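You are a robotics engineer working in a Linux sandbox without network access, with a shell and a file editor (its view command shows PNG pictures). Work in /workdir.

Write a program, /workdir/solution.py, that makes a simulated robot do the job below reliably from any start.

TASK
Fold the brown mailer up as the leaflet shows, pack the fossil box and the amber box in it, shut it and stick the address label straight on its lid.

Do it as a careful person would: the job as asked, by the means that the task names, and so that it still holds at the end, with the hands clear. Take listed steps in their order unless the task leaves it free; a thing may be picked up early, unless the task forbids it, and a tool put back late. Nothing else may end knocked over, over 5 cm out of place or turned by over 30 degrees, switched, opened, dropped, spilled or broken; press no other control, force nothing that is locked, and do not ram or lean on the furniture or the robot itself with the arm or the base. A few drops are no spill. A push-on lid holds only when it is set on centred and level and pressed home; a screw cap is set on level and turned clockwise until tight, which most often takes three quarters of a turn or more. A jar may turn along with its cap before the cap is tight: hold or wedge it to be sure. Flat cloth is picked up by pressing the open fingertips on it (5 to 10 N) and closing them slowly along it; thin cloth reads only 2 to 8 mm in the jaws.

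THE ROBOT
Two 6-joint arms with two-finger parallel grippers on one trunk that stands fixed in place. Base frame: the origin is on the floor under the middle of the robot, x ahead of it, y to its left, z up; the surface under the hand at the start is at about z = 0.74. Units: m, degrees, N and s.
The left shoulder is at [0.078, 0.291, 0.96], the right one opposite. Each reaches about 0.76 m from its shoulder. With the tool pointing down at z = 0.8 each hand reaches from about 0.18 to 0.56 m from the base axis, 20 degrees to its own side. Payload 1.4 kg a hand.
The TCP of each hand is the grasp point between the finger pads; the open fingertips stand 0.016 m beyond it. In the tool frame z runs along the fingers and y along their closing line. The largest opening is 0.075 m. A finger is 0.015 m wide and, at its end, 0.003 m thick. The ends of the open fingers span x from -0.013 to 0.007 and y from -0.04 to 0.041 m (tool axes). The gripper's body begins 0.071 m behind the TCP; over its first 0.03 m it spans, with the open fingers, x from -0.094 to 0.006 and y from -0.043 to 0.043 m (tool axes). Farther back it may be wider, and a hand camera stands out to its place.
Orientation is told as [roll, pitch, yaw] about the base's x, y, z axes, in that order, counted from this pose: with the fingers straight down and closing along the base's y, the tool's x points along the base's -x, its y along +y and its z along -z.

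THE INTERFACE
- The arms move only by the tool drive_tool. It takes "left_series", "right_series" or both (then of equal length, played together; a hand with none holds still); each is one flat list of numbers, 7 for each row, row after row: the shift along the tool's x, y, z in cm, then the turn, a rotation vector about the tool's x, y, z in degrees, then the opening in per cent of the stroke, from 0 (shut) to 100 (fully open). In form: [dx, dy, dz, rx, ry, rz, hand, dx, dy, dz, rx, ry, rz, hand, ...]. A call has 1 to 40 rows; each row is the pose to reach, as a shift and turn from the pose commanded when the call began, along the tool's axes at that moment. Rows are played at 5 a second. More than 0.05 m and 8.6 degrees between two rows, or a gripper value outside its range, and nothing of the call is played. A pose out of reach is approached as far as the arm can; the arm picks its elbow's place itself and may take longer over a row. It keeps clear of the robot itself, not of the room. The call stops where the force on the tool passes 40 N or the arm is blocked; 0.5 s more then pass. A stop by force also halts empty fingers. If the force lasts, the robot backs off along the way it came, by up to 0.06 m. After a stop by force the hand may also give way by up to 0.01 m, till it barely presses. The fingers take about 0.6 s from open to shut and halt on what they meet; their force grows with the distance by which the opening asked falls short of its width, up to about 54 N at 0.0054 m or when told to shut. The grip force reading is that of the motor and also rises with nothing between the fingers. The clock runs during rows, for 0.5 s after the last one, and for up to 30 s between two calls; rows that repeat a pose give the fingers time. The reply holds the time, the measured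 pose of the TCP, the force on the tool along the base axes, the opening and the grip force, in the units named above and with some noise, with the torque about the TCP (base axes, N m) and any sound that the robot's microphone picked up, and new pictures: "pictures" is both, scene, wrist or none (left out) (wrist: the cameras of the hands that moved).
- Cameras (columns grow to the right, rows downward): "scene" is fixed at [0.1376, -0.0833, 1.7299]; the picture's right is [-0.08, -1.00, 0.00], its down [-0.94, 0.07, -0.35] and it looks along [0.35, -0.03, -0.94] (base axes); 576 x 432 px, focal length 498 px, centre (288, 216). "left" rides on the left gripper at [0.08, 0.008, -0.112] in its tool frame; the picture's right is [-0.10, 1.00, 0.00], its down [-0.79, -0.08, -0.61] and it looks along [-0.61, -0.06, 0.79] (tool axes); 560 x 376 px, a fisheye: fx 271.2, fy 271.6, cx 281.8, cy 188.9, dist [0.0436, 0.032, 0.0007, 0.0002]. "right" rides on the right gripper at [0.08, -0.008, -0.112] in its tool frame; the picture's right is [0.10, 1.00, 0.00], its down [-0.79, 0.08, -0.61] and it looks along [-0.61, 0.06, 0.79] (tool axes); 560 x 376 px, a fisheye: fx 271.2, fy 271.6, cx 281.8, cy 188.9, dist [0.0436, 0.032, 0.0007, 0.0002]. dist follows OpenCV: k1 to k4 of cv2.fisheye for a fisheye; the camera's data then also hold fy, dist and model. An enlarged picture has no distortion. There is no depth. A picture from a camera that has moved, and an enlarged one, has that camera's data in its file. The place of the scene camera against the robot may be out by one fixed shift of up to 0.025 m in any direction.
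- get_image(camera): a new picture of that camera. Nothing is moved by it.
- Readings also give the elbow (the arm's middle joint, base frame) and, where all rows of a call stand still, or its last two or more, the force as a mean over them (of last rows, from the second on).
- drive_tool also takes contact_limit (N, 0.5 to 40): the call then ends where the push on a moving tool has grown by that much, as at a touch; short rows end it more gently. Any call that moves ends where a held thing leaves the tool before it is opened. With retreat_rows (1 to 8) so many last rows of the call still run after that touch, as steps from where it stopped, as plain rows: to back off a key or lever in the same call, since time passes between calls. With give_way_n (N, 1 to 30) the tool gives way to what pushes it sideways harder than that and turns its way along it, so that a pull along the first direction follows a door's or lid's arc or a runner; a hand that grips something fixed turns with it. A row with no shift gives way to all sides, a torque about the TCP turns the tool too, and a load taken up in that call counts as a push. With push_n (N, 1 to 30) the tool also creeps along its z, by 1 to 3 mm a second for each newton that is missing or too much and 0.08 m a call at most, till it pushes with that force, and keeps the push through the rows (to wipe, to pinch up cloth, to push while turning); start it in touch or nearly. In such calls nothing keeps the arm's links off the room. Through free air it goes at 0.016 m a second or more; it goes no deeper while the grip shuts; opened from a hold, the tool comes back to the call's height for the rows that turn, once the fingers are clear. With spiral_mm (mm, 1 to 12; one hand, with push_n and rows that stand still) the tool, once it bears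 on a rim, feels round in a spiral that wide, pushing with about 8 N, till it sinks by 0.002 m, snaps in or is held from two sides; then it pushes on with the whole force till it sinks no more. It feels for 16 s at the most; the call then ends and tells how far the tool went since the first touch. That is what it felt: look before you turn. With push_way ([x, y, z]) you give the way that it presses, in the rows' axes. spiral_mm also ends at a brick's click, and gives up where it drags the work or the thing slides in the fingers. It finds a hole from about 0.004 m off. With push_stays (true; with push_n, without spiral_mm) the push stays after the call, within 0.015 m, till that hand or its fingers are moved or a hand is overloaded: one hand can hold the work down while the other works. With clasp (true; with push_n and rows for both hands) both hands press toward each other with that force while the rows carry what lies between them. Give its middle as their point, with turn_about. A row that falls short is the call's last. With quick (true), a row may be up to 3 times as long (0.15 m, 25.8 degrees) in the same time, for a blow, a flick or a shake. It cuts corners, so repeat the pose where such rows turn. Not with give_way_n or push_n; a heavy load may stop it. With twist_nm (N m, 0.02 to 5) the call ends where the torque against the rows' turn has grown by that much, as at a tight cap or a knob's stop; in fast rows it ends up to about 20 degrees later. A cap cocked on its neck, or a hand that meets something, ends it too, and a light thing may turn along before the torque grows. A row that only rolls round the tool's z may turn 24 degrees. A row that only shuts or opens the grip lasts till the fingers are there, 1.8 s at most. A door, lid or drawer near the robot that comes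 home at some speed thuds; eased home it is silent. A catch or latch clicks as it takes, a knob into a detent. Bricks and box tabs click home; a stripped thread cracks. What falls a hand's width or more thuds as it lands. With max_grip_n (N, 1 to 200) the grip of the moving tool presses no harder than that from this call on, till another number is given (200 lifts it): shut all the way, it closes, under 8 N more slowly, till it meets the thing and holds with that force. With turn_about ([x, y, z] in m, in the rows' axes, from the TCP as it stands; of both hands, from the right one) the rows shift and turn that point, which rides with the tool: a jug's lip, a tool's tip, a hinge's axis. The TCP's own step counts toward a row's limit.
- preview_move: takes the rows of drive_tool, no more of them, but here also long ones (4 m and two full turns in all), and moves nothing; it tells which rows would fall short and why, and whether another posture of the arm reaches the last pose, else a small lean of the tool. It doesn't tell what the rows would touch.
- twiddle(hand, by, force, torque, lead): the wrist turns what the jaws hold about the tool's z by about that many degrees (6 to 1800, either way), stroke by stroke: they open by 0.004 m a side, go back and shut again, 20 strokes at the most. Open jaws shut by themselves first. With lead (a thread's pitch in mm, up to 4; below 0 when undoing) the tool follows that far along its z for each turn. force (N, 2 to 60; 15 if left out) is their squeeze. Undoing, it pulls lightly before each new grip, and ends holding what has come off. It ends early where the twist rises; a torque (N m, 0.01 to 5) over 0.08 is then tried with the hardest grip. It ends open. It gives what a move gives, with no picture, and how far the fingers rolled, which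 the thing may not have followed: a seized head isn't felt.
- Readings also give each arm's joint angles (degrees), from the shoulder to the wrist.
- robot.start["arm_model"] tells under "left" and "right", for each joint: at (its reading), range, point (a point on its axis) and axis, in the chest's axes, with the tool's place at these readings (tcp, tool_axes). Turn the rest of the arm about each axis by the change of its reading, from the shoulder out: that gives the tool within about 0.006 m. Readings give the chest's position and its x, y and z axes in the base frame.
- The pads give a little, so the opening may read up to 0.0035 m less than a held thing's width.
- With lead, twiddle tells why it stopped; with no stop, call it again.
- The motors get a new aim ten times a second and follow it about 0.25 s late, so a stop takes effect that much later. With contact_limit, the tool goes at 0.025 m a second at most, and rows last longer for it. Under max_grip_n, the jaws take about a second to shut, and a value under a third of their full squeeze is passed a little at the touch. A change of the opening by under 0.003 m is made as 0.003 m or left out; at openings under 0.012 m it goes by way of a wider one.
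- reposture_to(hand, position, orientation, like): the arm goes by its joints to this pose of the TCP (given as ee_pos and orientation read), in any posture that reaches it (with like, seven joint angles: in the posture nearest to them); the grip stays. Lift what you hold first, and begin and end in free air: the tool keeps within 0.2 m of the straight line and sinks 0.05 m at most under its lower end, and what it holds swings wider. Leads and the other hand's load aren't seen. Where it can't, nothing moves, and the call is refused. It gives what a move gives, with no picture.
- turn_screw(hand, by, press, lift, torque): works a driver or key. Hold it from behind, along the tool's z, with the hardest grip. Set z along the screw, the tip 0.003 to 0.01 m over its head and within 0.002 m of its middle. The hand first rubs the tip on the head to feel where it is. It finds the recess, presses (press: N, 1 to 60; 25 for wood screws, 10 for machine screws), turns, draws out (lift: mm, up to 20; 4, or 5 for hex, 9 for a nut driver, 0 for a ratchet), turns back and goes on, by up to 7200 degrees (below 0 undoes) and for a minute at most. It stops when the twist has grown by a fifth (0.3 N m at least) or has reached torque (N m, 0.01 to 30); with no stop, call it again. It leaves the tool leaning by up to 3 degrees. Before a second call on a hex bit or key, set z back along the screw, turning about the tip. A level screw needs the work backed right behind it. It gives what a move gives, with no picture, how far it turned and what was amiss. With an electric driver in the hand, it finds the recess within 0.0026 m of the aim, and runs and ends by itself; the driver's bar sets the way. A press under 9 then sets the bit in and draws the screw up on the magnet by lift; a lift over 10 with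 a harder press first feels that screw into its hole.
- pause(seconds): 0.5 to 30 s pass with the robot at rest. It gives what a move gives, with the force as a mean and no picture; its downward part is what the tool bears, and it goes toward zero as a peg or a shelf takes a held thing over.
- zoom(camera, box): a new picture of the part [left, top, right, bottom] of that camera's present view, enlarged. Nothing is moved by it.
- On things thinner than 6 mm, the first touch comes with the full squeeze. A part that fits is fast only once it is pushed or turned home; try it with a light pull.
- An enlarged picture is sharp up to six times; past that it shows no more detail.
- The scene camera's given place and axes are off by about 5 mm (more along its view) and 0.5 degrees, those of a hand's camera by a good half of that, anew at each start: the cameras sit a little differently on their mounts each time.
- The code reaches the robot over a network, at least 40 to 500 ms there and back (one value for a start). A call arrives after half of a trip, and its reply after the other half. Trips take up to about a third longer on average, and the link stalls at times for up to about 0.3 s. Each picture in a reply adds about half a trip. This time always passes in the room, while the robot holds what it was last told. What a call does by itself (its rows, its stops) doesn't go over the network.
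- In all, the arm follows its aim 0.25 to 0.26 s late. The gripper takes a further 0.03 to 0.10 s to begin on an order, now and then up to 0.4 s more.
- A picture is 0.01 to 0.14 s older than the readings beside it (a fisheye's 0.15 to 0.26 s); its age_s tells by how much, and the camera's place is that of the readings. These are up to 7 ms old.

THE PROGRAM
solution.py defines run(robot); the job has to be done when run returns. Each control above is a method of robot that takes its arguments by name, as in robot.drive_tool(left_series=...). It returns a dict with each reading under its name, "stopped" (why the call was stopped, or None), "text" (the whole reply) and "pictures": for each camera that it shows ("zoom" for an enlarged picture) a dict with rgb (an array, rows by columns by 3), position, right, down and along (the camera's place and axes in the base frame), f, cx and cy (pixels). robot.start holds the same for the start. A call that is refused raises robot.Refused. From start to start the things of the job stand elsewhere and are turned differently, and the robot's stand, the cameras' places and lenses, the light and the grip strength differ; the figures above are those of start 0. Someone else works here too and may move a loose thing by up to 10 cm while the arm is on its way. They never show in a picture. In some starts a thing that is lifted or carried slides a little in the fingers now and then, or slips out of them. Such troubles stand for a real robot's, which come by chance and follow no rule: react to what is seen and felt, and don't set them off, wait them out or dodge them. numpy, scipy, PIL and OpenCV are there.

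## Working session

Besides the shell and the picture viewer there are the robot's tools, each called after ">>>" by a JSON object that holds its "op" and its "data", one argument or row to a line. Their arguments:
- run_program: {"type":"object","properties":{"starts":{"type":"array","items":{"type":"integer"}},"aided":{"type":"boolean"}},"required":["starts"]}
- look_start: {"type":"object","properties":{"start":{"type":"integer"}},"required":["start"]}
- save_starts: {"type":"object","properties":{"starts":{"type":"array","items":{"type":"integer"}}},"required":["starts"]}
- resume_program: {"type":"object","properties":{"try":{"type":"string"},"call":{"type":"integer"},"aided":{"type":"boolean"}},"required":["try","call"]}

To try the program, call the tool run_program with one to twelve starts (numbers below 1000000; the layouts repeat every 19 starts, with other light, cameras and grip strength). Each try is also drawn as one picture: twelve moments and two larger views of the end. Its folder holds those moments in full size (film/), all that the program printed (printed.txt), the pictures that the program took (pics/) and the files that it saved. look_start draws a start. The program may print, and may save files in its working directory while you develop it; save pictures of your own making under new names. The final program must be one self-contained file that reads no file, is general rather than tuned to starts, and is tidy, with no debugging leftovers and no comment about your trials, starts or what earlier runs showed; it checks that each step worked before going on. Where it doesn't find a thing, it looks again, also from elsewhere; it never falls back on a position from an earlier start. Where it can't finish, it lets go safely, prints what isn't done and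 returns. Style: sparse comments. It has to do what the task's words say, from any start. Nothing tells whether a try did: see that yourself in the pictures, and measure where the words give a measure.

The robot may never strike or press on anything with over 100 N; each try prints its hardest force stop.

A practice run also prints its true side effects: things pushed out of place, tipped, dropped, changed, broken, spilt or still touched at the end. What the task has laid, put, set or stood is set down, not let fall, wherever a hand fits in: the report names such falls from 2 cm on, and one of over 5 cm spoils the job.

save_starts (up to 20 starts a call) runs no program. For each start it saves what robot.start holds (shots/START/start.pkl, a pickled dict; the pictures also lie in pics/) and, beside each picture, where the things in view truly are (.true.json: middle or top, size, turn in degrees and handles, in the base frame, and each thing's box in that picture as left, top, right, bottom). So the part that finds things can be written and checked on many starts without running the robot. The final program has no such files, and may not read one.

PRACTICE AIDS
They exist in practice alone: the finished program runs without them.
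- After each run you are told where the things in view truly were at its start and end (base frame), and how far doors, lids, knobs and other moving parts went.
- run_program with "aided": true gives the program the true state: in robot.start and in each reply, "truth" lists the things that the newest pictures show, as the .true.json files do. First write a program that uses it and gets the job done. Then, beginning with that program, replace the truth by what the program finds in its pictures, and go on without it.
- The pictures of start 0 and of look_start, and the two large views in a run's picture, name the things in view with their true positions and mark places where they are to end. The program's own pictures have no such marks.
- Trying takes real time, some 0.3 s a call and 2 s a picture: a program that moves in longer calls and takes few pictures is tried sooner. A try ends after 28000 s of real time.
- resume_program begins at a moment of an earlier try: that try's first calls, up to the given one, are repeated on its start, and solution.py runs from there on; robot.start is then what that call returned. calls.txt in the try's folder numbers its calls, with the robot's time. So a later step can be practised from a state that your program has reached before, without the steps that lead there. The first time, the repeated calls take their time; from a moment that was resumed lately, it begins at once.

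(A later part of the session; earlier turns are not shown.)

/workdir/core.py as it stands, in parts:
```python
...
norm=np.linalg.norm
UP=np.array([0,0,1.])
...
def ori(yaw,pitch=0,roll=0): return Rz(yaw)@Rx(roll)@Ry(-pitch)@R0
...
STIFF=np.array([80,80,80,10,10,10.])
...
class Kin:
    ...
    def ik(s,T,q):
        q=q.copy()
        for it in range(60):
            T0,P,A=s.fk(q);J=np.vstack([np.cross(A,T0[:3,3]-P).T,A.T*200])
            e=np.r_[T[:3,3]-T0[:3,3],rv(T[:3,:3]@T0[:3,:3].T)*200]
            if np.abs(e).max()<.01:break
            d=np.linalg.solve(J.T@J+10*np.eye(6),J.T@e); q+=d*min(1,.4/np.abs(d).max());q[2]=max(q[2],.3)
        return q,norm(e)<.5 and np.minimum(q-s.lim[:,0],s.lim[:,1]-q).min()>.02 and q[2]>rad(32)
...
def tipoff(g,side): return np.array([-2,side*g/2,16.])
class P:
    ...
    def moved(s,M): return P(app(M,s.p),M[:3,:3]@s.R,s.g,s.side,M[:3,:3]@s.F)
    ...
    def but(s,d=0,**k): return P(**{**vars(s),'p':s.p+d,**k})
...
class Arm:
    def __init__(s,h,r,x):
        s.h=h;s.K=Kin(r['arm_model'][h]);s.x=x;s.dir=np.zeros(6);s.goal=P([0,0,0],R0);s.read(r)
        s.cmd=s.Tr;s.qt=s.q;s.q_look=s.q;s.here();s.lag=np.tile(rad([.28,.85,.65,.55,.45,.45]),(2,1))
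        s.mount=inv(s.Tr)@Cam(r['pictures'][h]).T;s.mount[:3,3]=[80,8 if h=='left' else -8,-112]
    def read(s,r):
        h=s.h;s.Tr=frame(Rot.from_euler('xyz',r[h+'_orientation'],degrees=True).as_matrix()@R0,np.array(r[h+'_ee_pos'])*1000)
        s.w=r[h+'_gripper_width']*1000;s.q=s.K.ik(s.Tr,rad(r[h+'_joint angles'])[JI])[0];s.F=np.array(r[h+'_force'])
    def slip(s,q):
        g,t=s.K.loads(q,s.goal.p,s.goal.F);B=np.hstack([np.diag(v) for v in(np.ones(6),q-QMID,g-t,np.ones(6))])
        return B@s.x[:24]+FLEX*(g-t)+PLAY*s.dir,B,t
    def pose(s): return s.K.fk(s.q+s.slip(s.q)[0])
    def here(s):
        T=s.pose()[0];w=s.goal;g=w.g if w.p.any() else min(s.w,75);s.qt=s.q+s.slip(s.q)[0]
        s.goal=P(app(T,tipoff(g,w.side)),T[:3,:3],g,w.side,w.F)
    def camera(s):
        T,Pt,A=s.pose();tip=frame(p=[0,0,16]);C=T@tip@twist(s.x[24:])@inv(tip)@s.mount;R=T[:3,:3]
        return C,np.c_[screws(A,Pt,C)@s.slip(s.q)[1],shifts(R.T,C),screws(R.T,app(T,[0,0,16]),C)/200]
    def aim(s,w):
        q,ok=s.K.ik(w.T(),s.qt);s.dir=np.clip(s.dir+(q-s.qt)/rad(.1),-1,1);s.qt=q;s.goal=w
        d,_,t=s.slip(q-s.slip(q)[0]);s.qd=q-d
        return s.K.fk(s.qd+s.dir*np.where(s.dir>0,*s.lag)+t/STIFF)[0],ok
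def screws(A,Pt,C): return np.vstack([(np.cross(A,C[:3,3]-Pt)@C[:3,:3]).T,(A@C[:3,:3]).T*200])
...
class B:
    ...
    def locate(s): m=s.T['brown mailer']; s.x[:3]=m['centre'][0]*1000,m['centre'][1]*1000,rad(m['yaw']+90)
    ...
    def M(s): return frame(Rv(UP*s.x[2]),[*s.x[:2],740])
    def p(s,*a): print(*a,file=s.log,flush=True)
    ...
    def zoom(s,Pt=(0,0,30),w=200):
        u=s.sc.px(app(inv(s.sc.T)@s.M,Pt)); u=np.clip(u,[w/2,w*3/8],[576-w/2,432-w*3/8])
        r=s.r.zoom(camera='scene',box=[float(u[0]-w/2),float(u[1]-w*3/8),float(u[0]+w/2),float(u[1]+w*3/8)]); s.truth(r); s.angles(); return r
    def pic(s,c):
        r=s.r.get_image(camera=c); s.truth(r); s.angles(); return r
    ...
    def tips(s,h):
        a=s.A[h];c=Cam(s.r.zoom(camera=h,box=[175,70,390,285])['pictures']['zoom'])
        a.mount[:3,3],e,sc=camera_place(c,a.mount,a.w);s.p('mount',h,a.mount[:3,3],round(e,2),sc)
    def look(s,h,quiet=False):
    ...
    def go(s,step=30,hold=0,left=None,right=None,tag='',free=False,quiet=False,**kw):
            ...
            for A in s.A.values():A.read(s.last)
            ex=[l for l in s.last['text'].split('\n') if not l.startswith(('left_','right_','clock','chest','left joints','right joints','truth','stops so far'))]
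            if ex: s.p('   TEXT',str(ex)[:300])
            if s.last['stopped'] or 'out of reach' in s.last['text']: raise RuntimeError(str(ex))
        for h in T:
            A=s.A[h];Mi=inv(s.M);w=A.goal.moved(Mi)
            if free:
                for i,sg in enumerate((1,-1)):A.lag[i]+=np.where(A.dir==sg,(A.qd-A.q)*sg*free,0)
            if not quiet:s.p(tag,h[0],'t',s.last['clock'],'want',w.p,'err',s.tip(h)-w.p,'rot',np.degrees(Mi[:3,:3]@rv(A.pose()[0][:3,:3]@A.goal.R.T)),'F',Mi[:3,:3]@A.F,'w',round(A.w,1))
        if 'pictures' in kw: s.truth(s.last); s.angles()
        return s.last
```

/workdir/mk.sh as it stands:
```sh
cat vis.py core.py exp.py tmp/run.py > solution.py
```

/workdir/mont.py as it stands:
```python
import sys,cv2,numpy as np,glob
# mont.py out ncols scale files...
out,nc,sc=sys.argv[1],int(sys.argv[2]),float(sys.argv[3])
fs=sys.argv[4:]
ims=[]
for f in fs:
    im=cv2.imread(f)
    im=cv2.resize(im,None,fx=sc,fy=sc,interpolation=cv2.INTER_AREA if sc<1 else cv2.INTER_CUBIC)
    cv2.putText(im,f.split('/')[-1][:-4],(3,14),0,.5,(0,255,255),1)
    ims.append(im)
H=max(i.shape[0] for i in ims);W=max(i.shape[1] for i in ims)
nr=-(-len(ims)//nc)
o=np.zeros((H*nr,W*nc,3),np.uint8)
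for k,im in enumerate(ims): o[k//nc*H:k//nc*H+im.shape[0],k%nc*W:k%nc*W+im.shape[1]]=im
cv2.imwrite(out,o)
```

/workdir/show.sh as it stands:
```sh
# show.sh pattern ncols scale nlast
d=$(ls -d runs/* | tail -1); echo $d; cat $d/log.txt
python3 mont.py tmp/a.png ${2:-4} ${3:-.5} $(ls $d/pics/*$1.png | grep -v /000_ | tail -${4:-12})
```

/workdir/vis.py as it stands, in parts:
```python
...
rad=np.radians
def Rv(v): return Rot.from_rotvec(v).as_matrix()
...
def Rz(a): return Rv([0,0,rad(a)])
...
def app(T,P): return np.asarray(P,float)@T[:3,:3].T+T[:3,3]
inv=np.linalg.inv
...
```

View /workdir/tmp/a.png

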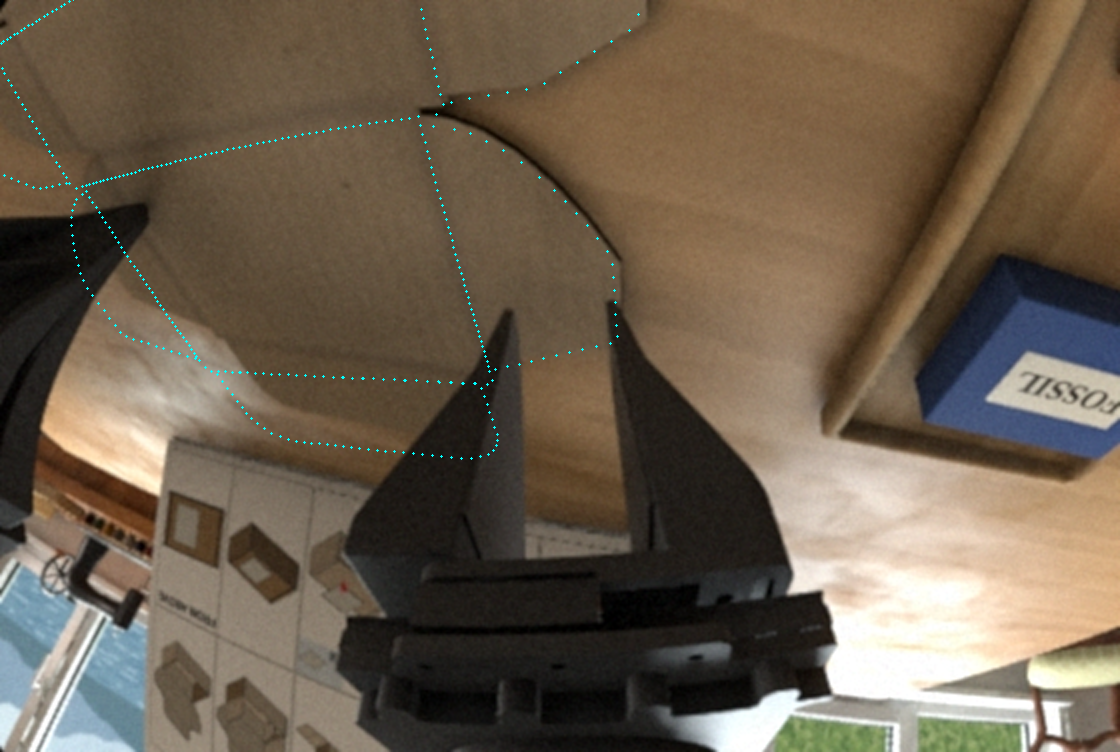

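```bash
cd /workdir
python3 - <<'E'
s=open('core.py').read()
s=s.replace("""        q,ok=s.K.ik(w.T(),s.qt);s.dir=np.clip(s.dir+(q-s.qt)/rad(.1),-1,1);s.qt=q;s.goal=w
        d,_,t=s.slip(q-s.slip(q)[0]);s.qd=q-d
""","""        q,ok=s.K.ik(w.T(),s.qt);s.goal=w;t=s.slip(q)[2]
        s.dir=np.clip(s.dir+(q-s.qt+.15*(t-s.tau)/STIFF)/rad(.1),-1,1);s.qt=q;s.tau=t
        d,_,t=s.slip(q-s.slip(q)[0]);s.qd=q-d
""")
s=s.replace("s.cmd=s.Tr;s.qt=s.q;","s.cmd=s.Tr;s.tau=np.zeros(6);s.qt=s.q;")
s=s.replace("    def camera(s):","""    def force(s):
        T,Pt,A=s.pose();p=app(T,tipoff(s.goal.g,s.goal.side));J=np.cross(A,p-Pt)
        return s.goal.F+np.linalg.solve(J.T@(J/STIFF[:,None])/1000,s.goal.p-p)
    def camera(s):""")
s=s.replace("'F',Mi[:3,:3]@A.F,","'F',Mi[:3,:3]@A.force(),")
s+='''    def force(s,h): return s.M[:3,:3].T@s.A[h].force()
    def track(s,h,path,extra=(0,0,0),cap=6,gain=.8,quiet=False,**kw):
        extra=np.array(extra,float)
        for w in path:
            u=w.F/max(norm(w.F),1e-6);extra=extra-u*(u@extra);extra*=min(1,cap/max(norm(extra),1e-6))
            s.go(**{h:w.but(F=w.F+extra)},step=8,quiet=True,**kw)
            extra=extra+gain*(s.force(h)-w.F-extra)
            if not quiet:s.p('   ',w.p,'err',s.tip(h)-w.p,'F',s.force(h))
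        return extra
'''
open('core.py','w').write(s)
E
cat > exp.py <<'E'
HAND={1:'left',-1:'right'}
def start(robot,quiet=True):
    b=B(robot)
    for i,(X,Y,Z,yaw,pitch,roll) in enumerate([(0,130,100,-40,5,0),(90,150,60,-10,15,-20),(-20,110,50,-80,35,0),(20,190,40,0,0,-10)]):
        b.go(left=P([X,Y,Z],ori(yaw,pitch,roll),75),right=P([X,-Y,Z],ori(-yaw,pitch,-roll),75),free=.5,quiet=quiet)
        for h in b.A:
            if i==0:b.tips(h)
            b.look(h,quiet)
    return b
def W(s,p,o,g=0,side=0,F=(0,0,0)):
    m=np.array([1,s,1]);return P(m*p,ori(s*o[0],o[1],s*o[2]),g,s*side,m*F)
def mv(b,s,w,**k): return b.go(**{HAND[s]:w},**{'quiet':True,**k})
def now(b,s): return b.A[HAND[s]].goal.moved(inv(b.M))
def rise(b,s,z=90):
    w=now(b,s).but(F=(0,0,0));mv(b,s,[w.but([0,0,4]),w.but([0,0,max(5,z-w.p[2])])])
def hold(b,s,p,o=(-70,35,0),F=22):
    mv(b,s,[W(s,[*p,80],o),W(s,[*p,20],o)]);mv(b,s,W(s,[*p,5],o),step=6);mv(b,s,W(s,[*p,5],o,F=[0,0,-F]))
class Flap:
    def __init__(s,b,sg,O,d,L,o): s.b,s.s,s.O,s.d,s.L,s.o=b,sg,np.array([*O,0.]),np.array([*d,0.]),L+2,o
    def at(s,r,a,N=0,T=0,o=None):
        u=s.d*np.cos(rad(a))+UP*np.sin(rad(a));t=-s.d*np.sin(rad(a))+UP*np.cos(rad(a))
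        return W(s.s,s.O+u*r,o or s.o,F=-N*u+T*t)
    def tip(s): return s.b.tip(HAND[s.s])*[1,s.s,1]
    def catch(s,N=7,gap=5):
        b=s.b;w=lambda r,z,F=(0,0,0):W(s.s,s.O+s.d*r+[0,0,z],s.o,F=np.array(F))
        mv(b,s.s,[w(s.L+gap,90),w(s.L+gap,30)]);mv(b,s.s,w(s.L+gap,12),step=4,free=1)
        mv(b,s.s,w(s.L+gap,-3),step=3,quiet=False)
        mv(b,s.s,w(s.L,-3,-s.d*N-UP),step=1.5,quiet=False)
        s.O=s.tip()-s.d*s.L
    def track(s,path,**k): return s.b.track(HAND[s.s],path,**k)
    def over(s,N=7,r=.75):
        s.track([s.at(s.L,a,n) for a,n in((8,N),(18,N),(30,N*.8),(45,N*.6),(60,N*.4),(72,N*.25))],extra=UP*.5)
        s.track([s.at(s.L*r,a) for a in(80,95,115,135,155,166)],extra=-s.d*1.5*np.array([1,s.s,1]))
E
cat > tmp/run.py <<'E'
def run(robot):
    b=start(robot)
    for s in(1,-1):
        hold(b,-s,(80,35))
        f=Flap(b,s,(74,82.4),(0,1),49.8,(0,0,-10));f.catch();f.over()
        mv(b,s,now(b,s).but(F=[0,0,-6]),hold=10,quiet=False);b.zoom()
        mv(b,s,[f.at(40,a) for a in(150,120,90,70)]+[f.at(60,50),f.at(100,50)]);rise(b,-s)
        b.go(left=W(1,(40,190,90),(-30,10,0)),right=W(-1,(40,190,90),(-30,10,0)),quiet=True);b.zoom()
    hold(b,-1,(30,45))
    f=Flap(b,1,(-54,40),(-1,0),58.6,(-90,0,5));f.catch(9);f.over(9)
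    mv(b,1,now(b,1).but(F=[0,0,-10]),hold=10,quiet=False);b.zoom()
    mv(b,1,[f.at(45,a) for a in(150,120,90,75)]+[f.at(70,70),f.at(100,80)]);b.zoom()
E
bash mk.sh
```

```text
(no output)
```

>>> {"op": "run_program", "data": {
  "starts": [15],
  "aided": true
}}

```text
start 15: the program crashed; ended at 113 s after 71 calls; force stops 0; side effects: swap box is still touched; picture: runs/021_start15/film.png
truly, at the start (base frame, m): brown mailer middle [0.359, -0.015, 0.741], turned -81.0 degrees; fossil box middle [0.484, 0.263, 0.753], turned -87.0 degrees; brown mailer inside top [0.363, -0.015, 0.743], turned -81.0 degrees; amber box middle [0.388, 0.258, 0.753], turned -87.0 degrees; address label middle [0.444, -0.408, 0.815], turned -64.0 degrees; brown mailer right front ear middle [0.295, -0.133, 0.741], turned to -0.0 degrees (shut 90.0, open 0.0); brown mailer left inner wall middle [0.33, 0.163, 0.741], turned to 0.0 degrees (shut 90.0, open 0.0); brown mailer right outer wall middle [0.378, -0.129, 0.741], turned to -0.0 degrees (shut 90.0, open 0.0); brown mailer left wall top middle [0.335, 0.131, 0.741], turned to 0.0 degrees (shut 90.0, open 0.0); brown mailer right wall top middle [0.383, -0.162, 0.741], turned to 0.0 degrees (shut 90.0, open 0.0); brown mailer left outer wall middle [0.341, 0.099, 0.741], turned to -0.0 degrees (shut 90.0, open 0.0); brown mailer front wall middle [0.277, -0.028, 0.741], turned to 0.0 degrees (shut 90.0, open 0.0); brown mailer right inner wall middle [0.388, -0.194, 0.741], turned to 0.0 degrees (shut 90.0, open 0.0); swap tray middle [0.436, 0.26, 0.746], turned -87.0 degrees; brown mailer left back ear middle [0.423, 0.103, 0.741], turned to 0.0 degrees (shut 90.0, open 0.0); brown mailer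 right back ear middle [0.457, -0.107, 0.741], turned to 0.0 degrees (shut 90.0, open 0.0)
truly, at the end (base frame, m): brown mailer middle [0.36, -0.015, 0.741], turned -81.0 degrees; fossil box middle [0.484, 0.263, 0.753], turned -87.0 degrees; brown mailer inside top [0.364, -0.014, 0.743], turned -81.0 degrees; amber box middle [0.388, 0.258, 0.753], turned -87.0 degrees; address label middle [0.444, -0.408, 0.815], turned -64.0 degrees; brown mailer front wall middle [0.278, -0.028, 0.742], turned to 0.0 degrees (shut 90.0, open 0.0); brown mailer right outer wall middle [0.378, -0.129, 0.742], turned to 0.0 degrees (shut 90.0, open 0.0); brown mailer left front ear middle [0.262, 0.077, 0.742], turned to 0.0 degrees (shut 90.0, open 0.0); brown mailer right back ear middle [0.458, -0.106, 0.744], turned to 6.6 degrees (shut 90.0, open 0.0); brown mailer back wall middle [0.442, -0.002, 0.741], turned to -0.0 degrees (shut 90.0, open 0.0); brown mailer right wall top middle [0.383, -0.161, 0.742], turned to -0.0 degrees (shut 90.0, open 0.0); brown mailer right front ear middle [0.296, -0.133, 0.742], turned to 0.0 degrees (shut 90.0, open 0.0); brown mailer right inner wall middle [0.389, -0.193, 0.742], turned to -0.0 degrees (shut 90.0, open 0.0); brown mailer left outer wall middle [0.341, 0.099, 0.742], turned to 0.0 degrees (shut 90.0, open 0.0); brown mailer right lid wing middle [0.539, -0.083, 0.742], turned to 0.0 degrees (shut 90.0, open 0.0); brown mailer lid middle [0.523, 0.012, 0.742], turned to 0.0 degrees (shut 90.0, open 0.0)
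truly, parts that move: brown mailer right front ear turns from 90 (shut) to 0 (open) degrees: -0 at the start, -0 to -0 on the way, 0 at the end; brown mailer left inner wall turns from 90 (shut) to 0 (open) degrees: 0 at the start, 0 to 0 on the way, -0 at the end; brown mailer right outer wall turns from 90 (shut) to 0 (open) degrees: -0 at the start, -0 to -0 on the way, 0 at the end; brown mailer left wall top turns from 90 (shut) to 0 (open) degrees: 0 at the start, 0 to 0 on the way, -0 at the end; brown mailer right wall top turns from 90 (shut) to 0 (open) degrees: 0 at the start, 0 to 0 on the way, -0 at the end; brown mailer left outer wall turns from 90 (shut) to 0 (open) degrees: -0 at the start, -0 to -0 on the way, 0 at the end; brown mailer front wall turns from 90 (shut) to 0 (open) degrees: 0 at the start, 0 to 0 on the way, 0 at the end; brown mailer right inner wall turns from 90 (shut) to 0 (open) degrees: 0 at the start, 0 to 0 on the way, -0 at the end
Traceback (most recent call last):
  File "solution.py", line 355, in run
    f=Flap(b,1,(-54,40),(-1,0),58.6,(-90,0,5));f.catch(9);f.over(9)
                                               ~~~~~~~^^^
  File "solution.py", line 340, in catch
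    mv(b,s.s,w(s.L,-3,-s.d*N-UP),step=1.5,quiet=False)
    ~~^^^^^^^^^^^^^^^^^^^^^^^^^^^^^^^^^^^^^^^^^^^^^^^^
  File "solution.py", line 324, in mv
    def mv(b,s,w,**k): return b.go(**{HAND[s]:w},**{'quiet':True,**k})
                              ~~~~^^^^^^^^^^^^^^^^^^^^^^^^^^^^^^^^^^^^
  File "solution.py", line 296, in go
    if s.last['stopped'] or 'out of reach' in s.last['text']: raise RuntimeError(str(ex))
                                                              ^^^^^^^^^^^^^^^^^^^^^^^^^^^
RuntimeError: ['left hand out of reach, approached as far as the arm can: row 1 (row 1: the arm would meet the other arm; short by 0.006 m and 1.0 degrees)']
```

```bash
cd /workdir && bash show.sh zoom 3 .7 6
```

```text
runs/021_start15
mount left [  76.4    8.3 -110.2] 0.0 0.46064207
mount right [  74.    -7.7 -106.6] 0.29 0.4259606
 l t 30.4 want [ 74.  139.2  -3. ] err [-3.3  0.9  2.6] rot [0.4 0.6 0. ] F [ 0.5 -0.4 -1.6] w 0.0
 l t 31.8 want [ 74.  134.2  -3. ] err [-2.  -0.7  2.5] rot [-0.9  0.6 -0.1] F [ 0.4 -7.1 -2.3] w 0.0
    [ 72.  133.    6.7] err [-0.3  0.3 -3. ] F [-0.1 -6.7  1. ]
    [ 72.  130.9  15.5] err [-0.1  1.  -3.4] F [-0.2 -7.   0.9]
    [ 72.  126.5  25.4] err [-0.3 -0.9  1.3] F [-0.1 -6.1 -1.1]
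    [ 72.  118.3  36.1] err [-0.1 -2.3  1.6] F [ 0.  -4.2 -2. ]
    [ 72.  107.6  44.4] err [ 0.7 -8.9  3. ] F [ 0.2 -1.4 -1.9]
    [72.  97.7 48.8] err [ 0.8 -3.5 -3.9] F [0.  0.2 0.6]
    [72.  88.4 37.8] err [ 1.8 -7.   0.6] F [-0.1 -0.2  0.6]
    [72.  78.3 38.2] err [ 0.8 -3.5  2. ] F [-0.  -0.   0.1]
    [72.  65.3 34.7] err [-1.5  0.3 -0. ] F [ 0.2 -0.1  0.1]
    [72.  54.2 27. ] err [ 0.9  0.1 -0.2] F [-0.  -0.1  0.2]
    [72.  46.5 15.9] err [-1.6  0.4  1.2] F [ 0.2 -0.3 -0.4]
    [72.  44.   8.9] err [-0.7  1.4 -0.8] F [ 0.2 -0.4 -0.1]
 l t 47.7 want [72.  44.   8.9] err [ 0.2  2.9 -4.9] rot [0.7 0.  0. ] F [-0.2 -0.  -4.3] w 0.0
   t 47.7 [0.359, -0.015, 0.742] -81.0 0 {'left back ear': 28.1}
   t 57.1 [0.359, -0.015, 0.742] -81.0 0 {'left back ear': 28.1}
 r t 70.5 want [  74.  -139.2   -3. ] err [-2.7  0.2  1.9] rot [ 0.   0.6 -0.1] F [ 0.4  0.1 -0.8] w 0.0
 r t 71.9 want [  74.  -134.2   -3. ] err [-2.5  0.1  1.8] rot [ 0.8  0.6 -0.4] F [ 0.4  7.1 -1.8] w 0.0
    [  71.5 -133.6    6. ] err [ 1.  -0.4 -2.7] F [-0.2  6.9  0.6]
    [  71.5 -131.5   14.8] err [ 0.4 -1.4 -2.9] F [-0.3  7.2  0.1]
    [  71.5 -127.1   24.7] err [-2.7 21.7  1.3] F [ 0.1  1.7 -0. ]
    [  71.5 -118.9   35.4] err [-2.2 17.6 -5.1] F [ 0.1 -0.7  0.3]
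    [  71.5 -108.2   43.6] err [-1.7  0.2 -8.8] F [-0.  -0.2  0.3]
    [ 71.5 -98.3  48. ] err [-3.9 -3.5 -9.7] F [ 0.2 -0.1  1.4]
    [ 71.5 -89.   37. ] err [1.  9.2 0.6] F [-0.1 -0.2  0.4]
    [ 71.5 -78.9  37.5] err [-1.   0.4 -1.5] F [ 0.  -0.   0.9]
    [ 71.5 -65.9  34. ] err [ 0.6 -0.2 -0.1] F [-0.1  0.   0.8]
    [ 71.5 -54.8  26.2] err [-1.8 -1.   0.1] F [0.2 0.2 0.6]
    [ 71.5 -47.1  15.2] err [-0.3  0.3  2.3] F [ 0.3  0.3 -0.1]
    [ 71.5 -44.6   8.1] err [-0.6 -0.7 -0.6] F [0.3 0.4 0.2]
 r t 87.9 want [ 71.5 -44.6   8.1] err [-0.6 -0.6 -4.4] rot [-0.3  0.1 -0. ] F [-0.1 -0.2 -4.5] w 0.0
   t 87.9 [0.36, -0.015, 0.742] -81.0 0 {'left back ear': 28.1, 'right back ear': 6.6}
   t 97.2 [0.36, -0.015, 0.742] -81.0 0 {'left back ear': 28.1, 'right back ear': 6.6}
 l t 112.1 want [-119.6   40.    -3. ] err [-1.7 -0.7  5.3] rot [ 0.2  0.2 -0.4] F [ 0.8 -0.  -3.3] w 0.0
   TEXT ['left hand out of reach, approached as far as the arm can: row 1 (row 1: the arm would meet the other arm; short by 0.006 m and 1.0 degrees)']
```

View /workdir/tmp/a.png

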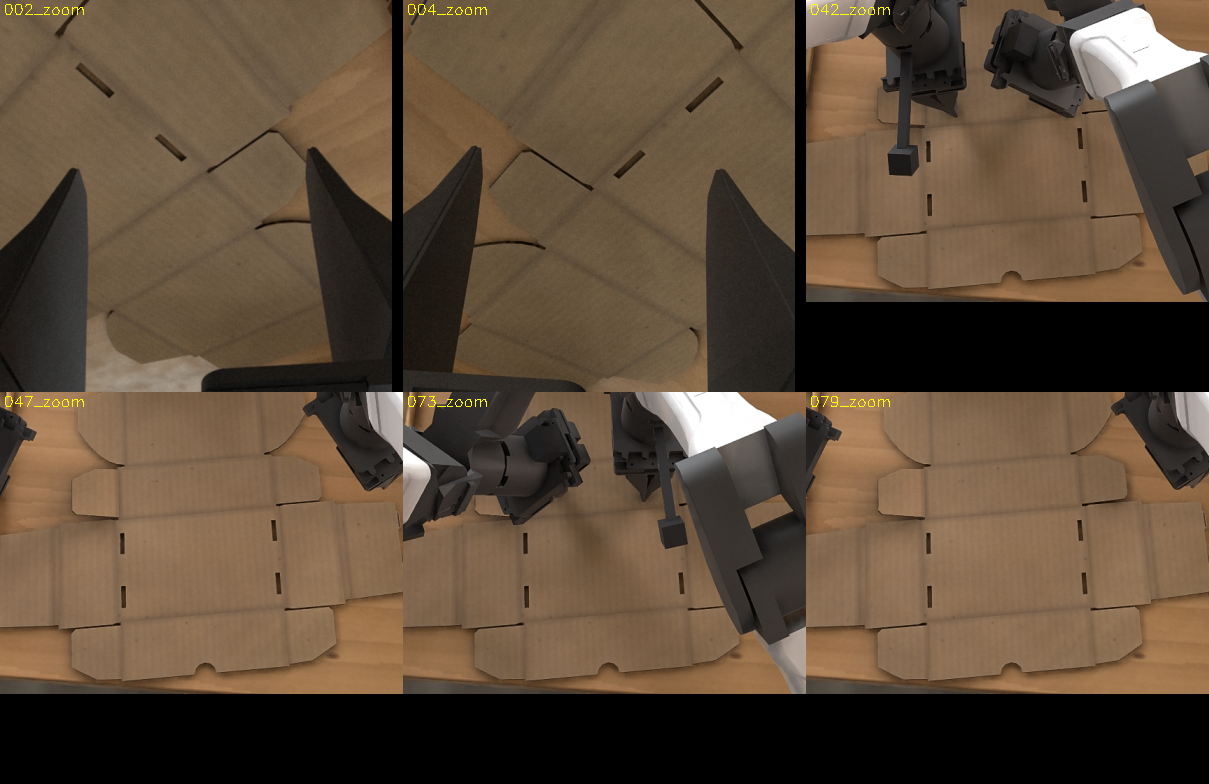

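```bash
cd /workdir
python3 - <<'E'
s=open('exp.py').read()
s=s[:s.index('class Flap')]+'''class Flap:
    def __init__(s,b,sg,O,d,L,yaw,pitch=0,k=1.22):
        s.b,s.s,s.O,s.d,s.L,s.yaw,s.pitch,s.k=b,sg,np.array([*O,0.]),np.array([*d,0.]),L+2,yaw,pitch,k
        s.way=-np.sign(s.d@Rz(yaw)[:,1])
    def w(s,p,lean=0,F=(0,0,0)): return W(s.s,s.O+p,(s.yaw,s.pitch,s.way*lean),F=np.array(F))
    def at(s,r,a,N=0,lean=0,load=1):
        u=s.d*np.cos(rad(a))+UP*np.sin(rad(a));t=-s.d*np.sin(rad(a))+UP*np.cos(rad(a))
        return s.w(u*r,lean,-N*u+load*s.k*(.45*a+5.5)/r*t)
    def tip(s): return s.b.tip(HAND[s.s])*[1,s.s,1]
    def go(s,w,**k): mv(s.b,s.s,w,**k)
    def catch(s,N=7,gap=5):
        p=s.d*(s.L+gap)
        s.go([s.w(p+UP*90),s.w(p+UP*30)]);s.go(s.w(p+UP*12),step=4,free=1)
        s.go(s.w(p-UP*3),step=3,quiet=False)
        s.go(s.w(s.d*s.L-UP*3,0,-s.d*N-UP),step=1.5,quiet=False)
        s.O=s.tip()-s.d*s.L
    def flick(s,N=7,top=42):
        s.go([s.at(s.L,top*t,N*(1-.25*t)) for t in(.25,.5,.75,1)],step=12,quiet=False)
        s.go([s.at(s.L+3,top,load=0),s.w(s.d*(s.L+10)+UP*25,10),s.w(s.d*(s.L+10)+UP*3,20)],step=10)
    def over(s,lean=20,r=.72):
        e=lambda a,h,N:s.w(s.d*s.L*np.cos(rad(a))+UP*(s.L*np.sin(rad(a))-h),lean,-s.d*N)
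        s.go([e(15,10,2),e(15,10,3),e(30,10,3),e(45,10,2.5),e(60,12,1.5)],step=7,quiet=False)
        s.go([s.at(s.L*r,a,0,lean) for a in(80,95)],step=7,quiet=False)
        s.go([s.at(s.L*r,a,0,lean) for a in(115,135,155,166)],step=7,quiet=False)
'''
open('exp.py','w').write(s)
E
cat > tmp/run.py <<'E'
def run(robot):
    b=start(robot)
    for s in(1,-1):
        hold(b,-s,(80,35))
        f=Flap(b,s,(74,82.4),(0,1),49.8,0);f.catch();f.flick();b.pic(HAND[s]);f.over()
        mv(b,s,now(b,s).but(F=[0,0,-6]),hold=10,quiet=False)
        f.go([f.at(40,a,0,20,0) for a in(150,120,90,70)]+[f.at(60,50,0,20,0),f.at(100,50,0,20,0)]);rise(b,-s)
        b.go(left=W(1,(40,190,90),(-30,10,0)),right=W(-1,(40,190,90),(-30,10,0)),quiet=True);b.zoom()
    hold(b,-1,(30,55))
    f=Flap(b,1,(-54,55),(-1,0),58.6,-90,20,3.7);f.catch(9);f.flick(9);b.zoom();f.over(10)
    mv(b,1,now(b,1).but(F=[0,0,-10]),hold=10,quiet=False);b.zoom()
    f.go([f.at(45,a,0,10,0) for a in(150,120,90,75)]+[f.at(70,70,0,0,0),f.at(100,80,0,0,0)]);b.zoom()
E
bash mk.sh
```

```text
(no output)
```

>>> {"op": "run_program", "data": {
  "starts": [15],
  "aided": true
}}

```text
start 15: the program crashed; ended at 114 s after 59 calls; force stops 0; side effects: swap box is still touched; picture: runs/022_start15/film.png
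truly, at the start (base frame, m): brown mailer middle [0.359, -0.015, 0.741], turned -81.0 degrees; fossil box middle [0.484, 0.263, 0.753], turned -87.0 degrees; brown mailer inside top [0.363, -0.015, 0.743], turned -81.0 degrees; amber box middle [0.388, 0.258, 0.753], turned -87.0 degrees; address label middle [0.444, -0.408, 0.815], turned -64.0 degrees; brown mailer right front ear middle [0.295, -0.133, 0.741], turned to -0.0 degrees (shut 90.0, open 0.0); brown mailer left inner wall middle [0.33, 0.163, 0.741], turned to 0.0 degrees (shut 90.0, open 0.0); brown mailer right outer wall middle [0.378, -0.129, 0.741], turned to -0.0 degrees (shut 90.0, open 0.0); brown mailer left wall top middle [0.335, 0.131, 0.741], turned to 0.0 degrees (shut 90.0, open 0.0); brown mailer right wall top middle [0.383, -0.162, 0.741], turned to 0.0 degrees (shut 90.0, open 0.0); brown mailer left outer wall middle [0.341, 0.099, 0.741], turned to -0.0 degrees (shut 90.0, open 0.0); brown mailer front wall middle [0.277, -0.028, 0.741], turned to 0.0 degrees (shut 90.0, open 0.0); brown mailer right inner wall middle [0.388, -0.194, 0.741], turned to 0.0 degrees (shut 90.0, open 0.0); swap tray middle [0.436, 0.26, 0.746], turned -87.0 degrees; brown mailer left back ear middle [0.423, 0.103, 0.741], turned to 0.0 degrees (shut 90.0, open 0.0); brown mailer right back ear middle [0.457, -0.107, 0.741], turned to 0.0 degrees (shut 90.0, open 0.0)
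truly, at the end (base frame, m): brown mailer middle [0.36, -0.014, 0.741], turned -81.0 degrees; fossil box middle [0.484, 0.263, 0.753], turned -87.0 degrees; brown mailer inside top [0.364, -0.014, 0.743], turned -81.0 degrees; amber box middle [0.388, 0.258, 0.753], turned -87.0 degrees; address label middle [0.444, -0.408, 0.815], turned -64.0 degrees; brown mailer right back ear middle [0.453, -0.078, 0.765], turned to 99.7 degrees (shut 90.0, open 0.0); brown mailer right outer wall middle [0.378, -0.128, 0.742], turned to 0.0 degrees (shut 90.0, open 0.0); brown mailer left front ear middle [0.262, 0.077, 0.742], turned to 0.0 degrees (shut 90.0, open 0.0); brown mailer back wall middle [0.442, -0.001, 0.741], turned to -0.0 degrees (shut 90.0, open 0.0); brown mailer right wall top middle [0.384, -0.161, 0.742], turned to -0.0 degrees (shut 90.0, open 0.0); brown mailer front wall middle [0.278, -0.028, 0.742], turned to 0.0 degrees (shut 90.0, open 0.0); brown mailer right front ear middle [0.296, -0.132, 0.742], turned to 0.0 degrees (shut 90.0, open 0.0); brown mailer right inner wall middle [0.389, -0.193, 0.742], turned to -0.0 degrees (shut 90.0, open 0.0); brown mailer right lid wing middle [0.539, -0.082, 0.742], turned to 0.0 degrees (shut 90.0, open 0.0); brown mailer left outer wall middle [0.341, 0.1, 0.742], turned to 0.0 degrees (shut 90.0, open 0.0); brown mailer lid middle [0.523, 0.012, 0.742], turned to 0.0 degrees (shut 90.0, open 0.0)
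truly, parts that move: brown mailer right front ear turns from 90 (shut) to 0 (open) degrees: -0 at the start, -0 to -0 on the way, 0 at the end; brown mailer left inner wall turns from 90 (shut) to 0 (open) degrees: 0 at the start, 0 to 0 on the way, -0 at the end; brown mailer right outer wall turns from 90 (shut) to 0 (open) degrees: -0 at the start, -0 to -0 on the way, 0 at the end; brown mailer left wall top turns from 90 (shut) to 0 (open) degrees: 0 at the start, 0 to 0 on the way, -0 at the end; brown mailer right wall top turns from 90 (shut) to 0 (open) degrees: 0 at the start, 0 to 0 on the way, -0 at the end; brown mailer left outer wall turns from 90 (shut) to 0 (open) degrees: -0 at the start, -0 to -0 on the way, 0 at the end; brown mailer front wall turns from 90 (shut) to 0 (open) degrees: 0 at the start, 0 to 0 on the way, 0 at the end; brown mailer right inner wall turns from 90 (shut) to 0 (open) degrees: 0 at the start, 0 to 0 on the way, -0 at the end
Traceback (most recent call last):
  File "solution.py", line 363, in run
    f=Flap(b,1,(-54,55),(-1,0),58.6,-90,20,3.7);f.catch(9);f.flick(9);b.zoom();f.over(10)
                                                           ~~~~~~~^^^
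  File "solution.py", line 348, in flick
    s.go([s.at(s.L+3,top,load=0),s.w(s.d*(s.L+10)+UP*25,10),s.w(s.d*(s.L+10)+UP*3,20)],step=10)
    ~~~~^^^^^^^^^^^^^^^^^^^^^^^^^^^^^^^^^^^^^^^^^^^^^^^^^^^^^^^^^^^^^^^^^^^^^^^^^^^^^^^^^^^^^^^
  File "solution.py", line 339, in go
    def go(s,w,**k): mv(s.b,s.s,w,**k)
                     ~~^^^^^^^^^^^^^^^
  File "solution.py", line 324, in mv
    def mv(b,s,w,**k): return b.go(**{HAND[s]:w},**{'quiet':True,**k})
                              ~~~~^^^^^^^^^^^^^^^^^^^^^^^^^^^^^^^^^^^^
  File "solution.py", line 296, in go
    if s.last['stopped'] or 'out of reach' in s.last['text']: raise RuntimeError(str(ex))
                                                              ^^^^^^^^^^^^^^^^^^^^^^^^^^^
RuntimeError: ["left hand out of reach, approached as far as the arm can: row 6 (row 6: the arm would meet the robot's body; short by 0.003 m and 1.0 degrees)"]
```

```bash
cd /workdir && bash show.sh zoom 3 .6 3
```

```text
runs/022_start15
mount left [  76.4    8.3 -110.2] 0.0 0.461005
mount right [  74.    -7.7 -106.6] 0.29 0.4267831
 l t 30.4 want [ 74.  139.2  -3. ] err [-0.9 -0.5  2.8] rot [ 0.1 -0.2  0. ] F [ 0.2 -0.  -1.3] w 0.0
 l t 31.9 want [ 74.  134.2  -3. ] err [-1.5  0.   2.6] rot [-0.7  0.4  0.2] F [ 0.2 -7.1 -2.3] w 0.0
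 l t 33.9 want [ 72.5 120.9  34.3] err [ 0.5  4.8 -6.9] rot [0.9 0.4 0.2] F [-0.3 -4.8 -0.3] w 0.0
   t 36.4 [0.359, -0.015, 0.742] -81.0 0 {'left back ear': 11.1}
 l t 39.0 want [ 72.5 108.3  32.5] err [-1.   6.5  1.4] rot [1.1 0.2 0.5] F [ 0.1 -3.4 -1.9] w 0.0
 l t 40.6 want [72.5 79.2 36.8] err [ 0.2  1.6 -0.4] rot [0.1 0.1 0.4] F [-0.1 -1.9 -0.2] w 0.0
 l t 42.9 want [72.5 46.2  8.7] err [ 0.5  0.1 -1.5] rot [-0.  -0.3  0.1] F [-0.1 -0.4 -1.9] w 0.0
 l t 46.3 want [72.5 46.2  8.7] err [ 1.4 -0.1 -1.2] rot [ 0.1 -0.3  0.1] F [-0.2  0.2 -5.4] w 0.0
   t 55.5 [0.359, -0.015, 0.742] -81.0 0 {'left back ear': 99.5}
 r t 69.0 want [  74.  -139.2   -3. ] err [-1.9 -1.3  2.3] rot [-0.4  0.3 -0. ] F [ 0.3  0.2 -1. ] w 0.0
 r t 70.4 want [  74.  -134.2   -3. ] err [-1.  -0.2  2.1] rot [ 0.8  0.8 -0.6] F [ 0.2  7.1 -1.9] w 0.0
 r t 72.3 want [  73.  -121.1   33.8] err [-0.2 -6.8 -9.3] rot [-1.3  0.2 -0.3] F [-0.3  5.3  0.3] w 0.0
   t 74.7 [0.359, -0.015, 0.742] -81.0 0 {'left back ear': 90.2, 'right back ear': 8.5}
 r t 77.3 want [  73.  -108.5   32. ] err [ -1.5 -10.4   0.6] rot [-1.3  0.3 -0.2] F [ 0.3  3.8 -1.2] w 0.0
 r t 79.0 want [ 73.  -79.3  36.3] err [-0.8 -1.4 -0.4] rot [-0.4  0.2 -0.2] F [ 0.1  1.8 -0.2] w 0.0
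 r t 81.2 want [ 73.  -46.4   8.1] err [-0.3 -2.3 -0.4] rot [-0.2  0.2 -0.1] F [ 0.   1.1 -2.7] w 0.0
 r t 84.7 want [ 73.  -46.4   8.1] err [ 0.2 -2.4 -0.9] rot [-0.4  0.   0. ] F [-0.1  0.4 -5.9] w 0.0
   t 93.9 [0.359, -0.015, 0.742] -81.0 0 {'right back ear': 99.7, 'left back ear': 90.2}
 l t 108.6 want [-119.6   55.    -3. ] err [-1.9 -1.4  1.8] rot [ 0.1  0.2 -0.5] F [ 0.6 -0.3 -1.8] w 0.0
 l t 110.0 want [-114.6   55.    -3. ] err [-7.   1.7  0.7] rot [ 0.7  0.2 -0.6] F [10.4 -0.5 -3.1] w 0.0
 l t 112.0 want [-106.1   56.7   38.3] err [30.3 -1.6  0.7] rot [-0.2 -6.8  1.4] F [-0.6  1.   2.5] w 0.0
   TEXT ["left hand out of reach, approached as far as the arm can: row 6 (row 6: the arm would meet the robot's body; short by 0.003 m and 1.0 degrees)"]
```

View /workdir/tmp/a.png

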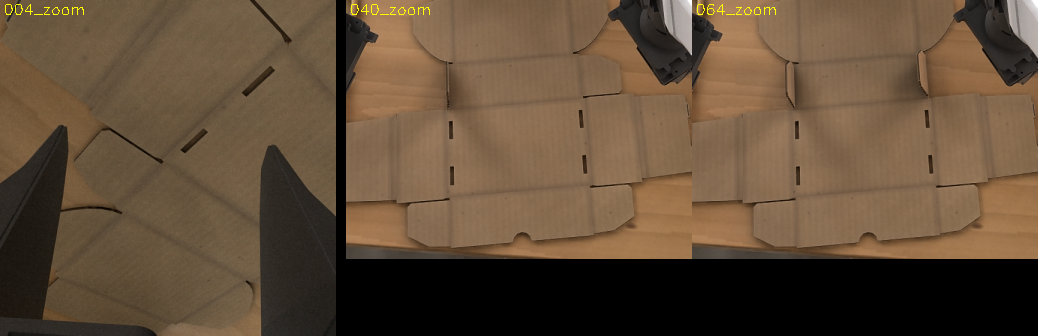

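```bash
cd /workdir
python3 - <<'E'
s=open('exp.py').read()
a=s.index('def start');e=s.index('def W(')
s=s[:a]+'''def calibrate(b,poses,quiet=True,tips=False):
    for X,Y,Z,*o in poses:
        b.go(left=W(1,[X,Y,Z],o,75),right=W(-1,[X,Y,Z],o,75),free=.5,quiet=True)
        for h in b.A:
            if tips:b.tips(h)
            b.look(h,quiet)
        tips=False
def start(robot,quiet=True):
    b=B(robot);calibrate(b,[(0,130,100,-40,5,0),(60,150,60,-10,15,-20)],quiet,True)
    return b
FINE=[(20,190,50,0,0,-10),(-20,120,50,-80,35,0),(-90,140,70,-90,10,0),(-50,150,90,-40,0,0),(-60,140,80,50,0,0),(40,130,70,0,40,-10),(40,130,60,0,0,0)]
def slide(b,x,y,yaw,press=6):
    o=(0,10,-10);pt=(0,110);M0=b.M
    both=lambda f,**k:b.go(left=f(1),right=f(-1),quiet=True,**k)
    both(lambda s:[W(s,[*pt,50],o),W(s,[*pt,15],o)]);both(lambda s:W(s,[*pt,2],o,F=[0,0,-press]),step=4)
    tips=lambda:np.array([app(b.M,b.tip(h)) for h in b.A])
    t0=tips();local=app(inv(M0),t0);x0=b.x[:3].copy();goal=np.array([x,y,rad(yaw)])
    n=int(max(norm(goal[:2]-x0[:2])/25,abs(goal[2]-x0[2])*110/25))+1;F={h:np.zeros(3) for h in b.A}
    for t in np.r_[1:n+1,n,n]/n:
        b.x[:3]=x0+(goal-x0)*t
        b.go(**{h:W(s,[*local[i,:2]*[1,s],2],o).but(F=F[h]-UP*press) for i,(s,h) in enumerate(HAND.items())},step=8,quiet=True)
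        for h in F:F[h]=np.clip(b.force(h)*[1,1,0],-5,5)*.9
        b.p('slide',F,b.tip('left')-local[0],b.tip('right')-local[1])
    t1=tips();ang=lambda t:np.arctan2(*(t[0]-t[1])[1::-1])
    b.x[2]=x0[2]+ang(t1)-ang(t0);b.x[:2]=(t1.mean(0)-Rv(UP*b.x[2])@local.mean(0))[:2]
    for a in b.A.values():a.here()
    both(lambda s:[now(b,s).but(F=-UP*press),now(b,s).but(UP*40,F=(0,0,0))])
    b.P[:3,:3]+=np.diag([3,3,rad(1.5)])**2
'''+s[e:]
s=s.replace("-N*u+load*s.k*(.45*a+5.5)/r*t","-N*u+(.25*N+load*s.k*(.45*a+5.5)/r)*t")
open('exp.py','w').write(s)
E
cat > tmp/run.py <<'E'
def run(robot):
    b=start(robot);slide(b,450,0,0);b.p(b.x[:2],np.degrees(b.x[2:3]));b.zoom((100,0,0),400);b.locate();b.P[:3]=0;b.P[:,:3]=0
    slide(b,405,0,0);b.zoom((100,0,0),400);b.locate();b.P[:3]=0;b.P[:,:3]=0
    calibrate(b,FINE,False)
    hold(b,-1,(30,55))
    f=Flap(b,1,(-54,55),(-1,0),58.6,-90,20,3.7);f.catch(9);b.look('left');f.flick(9);b.zoom();f.over(10)
    mv(b,1,now(b,1).but(F=[0,0,-10]),hold=10,quiet=False);b.zoom()
    f.go([f.at(45,a,0,10,0) for a in(150,120,90,75)]+[f.at(70,70,0,0,0),f.at(100,80,0,0,0)]);b.zoom()
E
bash mk.sh
```

```text
(no output)
```

>>> {"op": "run_program", "data": {
  "starts": [15],
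  "aided": true
}}

```text
start 15: the program ran to its end; ended at 93 s after 65 calls; force stops 0; side effects: swap box is still touched; picture: runs/023_start15/film.png
truly, at the start (base frame, m): brown mailer middle [0.359, -0.015, 0.741], turned -81.0 degrees; fossil box middle [0.484, 0.263, 0.753], turned -87.0 degrees; brown mailer inside top [0.363, -0.015, 0.743], turned -81.0 degrees; amber box middle [0.388, 0.258, 0.753], turned -87.0 degrees; address label middle [0.444, -0.408, 0.815], turned -64.0 degrees; brown mailer right front ear middle [0.295, -0.133, 0.741], turned to -0.0 degrees (shut 90.0, open 0.0); brown mailer left inner wall middle [0.33, 0.163, 0.741], turned to 0.0 degrees (shut 90.0, open 0.0); brown mailer right outer wall middle [0.378, -0.129, 0.741], turned to -0.0 degrees (shut 90.0, open 0.0); brown mailer left wall top middle [0.335, 0.131, 0.741], turned to 0.0 degrees (shut 90.0, open 0.0); brown mailer right wall top middle [0.383, -0.162, 0.741], turned to 0.0 degrees (shut 90.0, open 0.0); brown mailer left outer wall middle [0.341, 0.099, 0.741], turned to -0.0 degrees (shut 90.0, open 0.0); brown mailer front wall middle [0.277, -0.028, 0.741], turned to 0.0 degrees (shut 90.0, open 0.0); brown mailer right inner wall middle [0.388, -0.194, 0.741], turned to 0.0 degrees (shut 90.0, open 0.0); swap tray middle [0.436, 0.26, 0.746], turned -87.0 degrees; brown mailer left back ear middle [0.423, 0.103, 0.741], turned to 0.0 degrees (shut 90.0, open 0.0); brown mailer right back ear middle [0.457, -0.107, 0.741], turned to 0.0 degrees (shut 90.0, open 0.0)
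truly, at the end (base frame, m): brown mailer middle [0.428, 0.0, 0.741], turned -98.0 degrees; brown mailer inside top [0.432, -0.001, 0.743], turned -98.0 degrees; amber box middle [0.388, 0.269, 0.753], turned -90.0 degrees; address label middle [0.444, -0.408, 0.815], turned -64.0 degrees; brown mailer right outer wall middle [0.411, -0.115, 0.742], turned to 0.0 degrees (shut 90.0, open 0.0); brown mailer right back ear middle [0.493, -0.117, 0.742], turned to 0.0 degrees (shut 90.0, open 0.0); brown mailer back wall middle [0.51, -0.012, 0.742], turned to 0.0 degrees (shut 90.0, open 0.0); brown mailer right wall top middle [0.406, -0.147, 0.742], turned to 0.3 degrees (shut 90.0, open 0.0); brown mailer right front ear middle [0.331, -0.093, 0.742], turned to 0.0 degrees (shut 90.0, open 0.0); brown mailer right inner wall middle [0.401, -0.179, 0.742], turned to 0.0 degrees (shut 90.0, open 0.0); brown mailer front wall middle [0.345, 0.012, 0.742], turned to 0.0 degrees (shut 90.0, open 0.0); brown mailer left front ear middle [0.362, 0.117, 0.742], turned to 0.0 degrees (shut 90.0, open 0.0); brown mailer right lid wing middle [0.578, -0.12, 0.742], turned to 0.0 degrees (shut 90.0, open 0.0); brown mailer left outer wall middle [0.444, 0.114, 0.742], turned to 0.0 degrees (shut 90.0, open 0.0); brown mailer lid middle [0.591, -0.024, 0.742], turned to -0.0 degrees (shut 90.0, open 0.0); brown mailer left wall top middle [0.449, 0.147, 0.742], turned to 0.1 degrees (shut 90.0, open 0.0)
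truly, parts that move: brown mailer right front ear turns from 90 (shut) to 0 (open) degrees: -0 at the start, -0 to -0 on the way, 0 at the end; brown mailer left inner wall turns from 90 (shut) to 0 (open) degrees: 0 at the start, 0 to 0.1 on the way, 0 at the end; brown mailer right outer wall turns from 90 (shut) to 0 (open) degrees: -0 at the start, -0 to -0 on the way, 0 at the end; brown mailer left wall top turns from 90 (shut) to 0 (open) degrees: 0 at the start, 0 to 0.2 on the way, 0.1 at the end; brown mailer right wall top turns from 90 (shut) to 0 (open) degrees: 0 at the start, 0 to 0.3 on the way, 0.3 at the end; brown mailer left outer wall turns from 90 (shut) to 0 (open) degrees: -0 at the start, -0 to -0 on the way, 0 at the end; brown mailer front wall turns from 90 (shut) to 0 (open) degrees: 0 at the start, 0 to 0 on the way, 0 at the end; brown mailer right inner wall turns from 90 (shut) to 0 (open) degrees: 0 at the start, 0 to 0 on the way, 0 at the end
```

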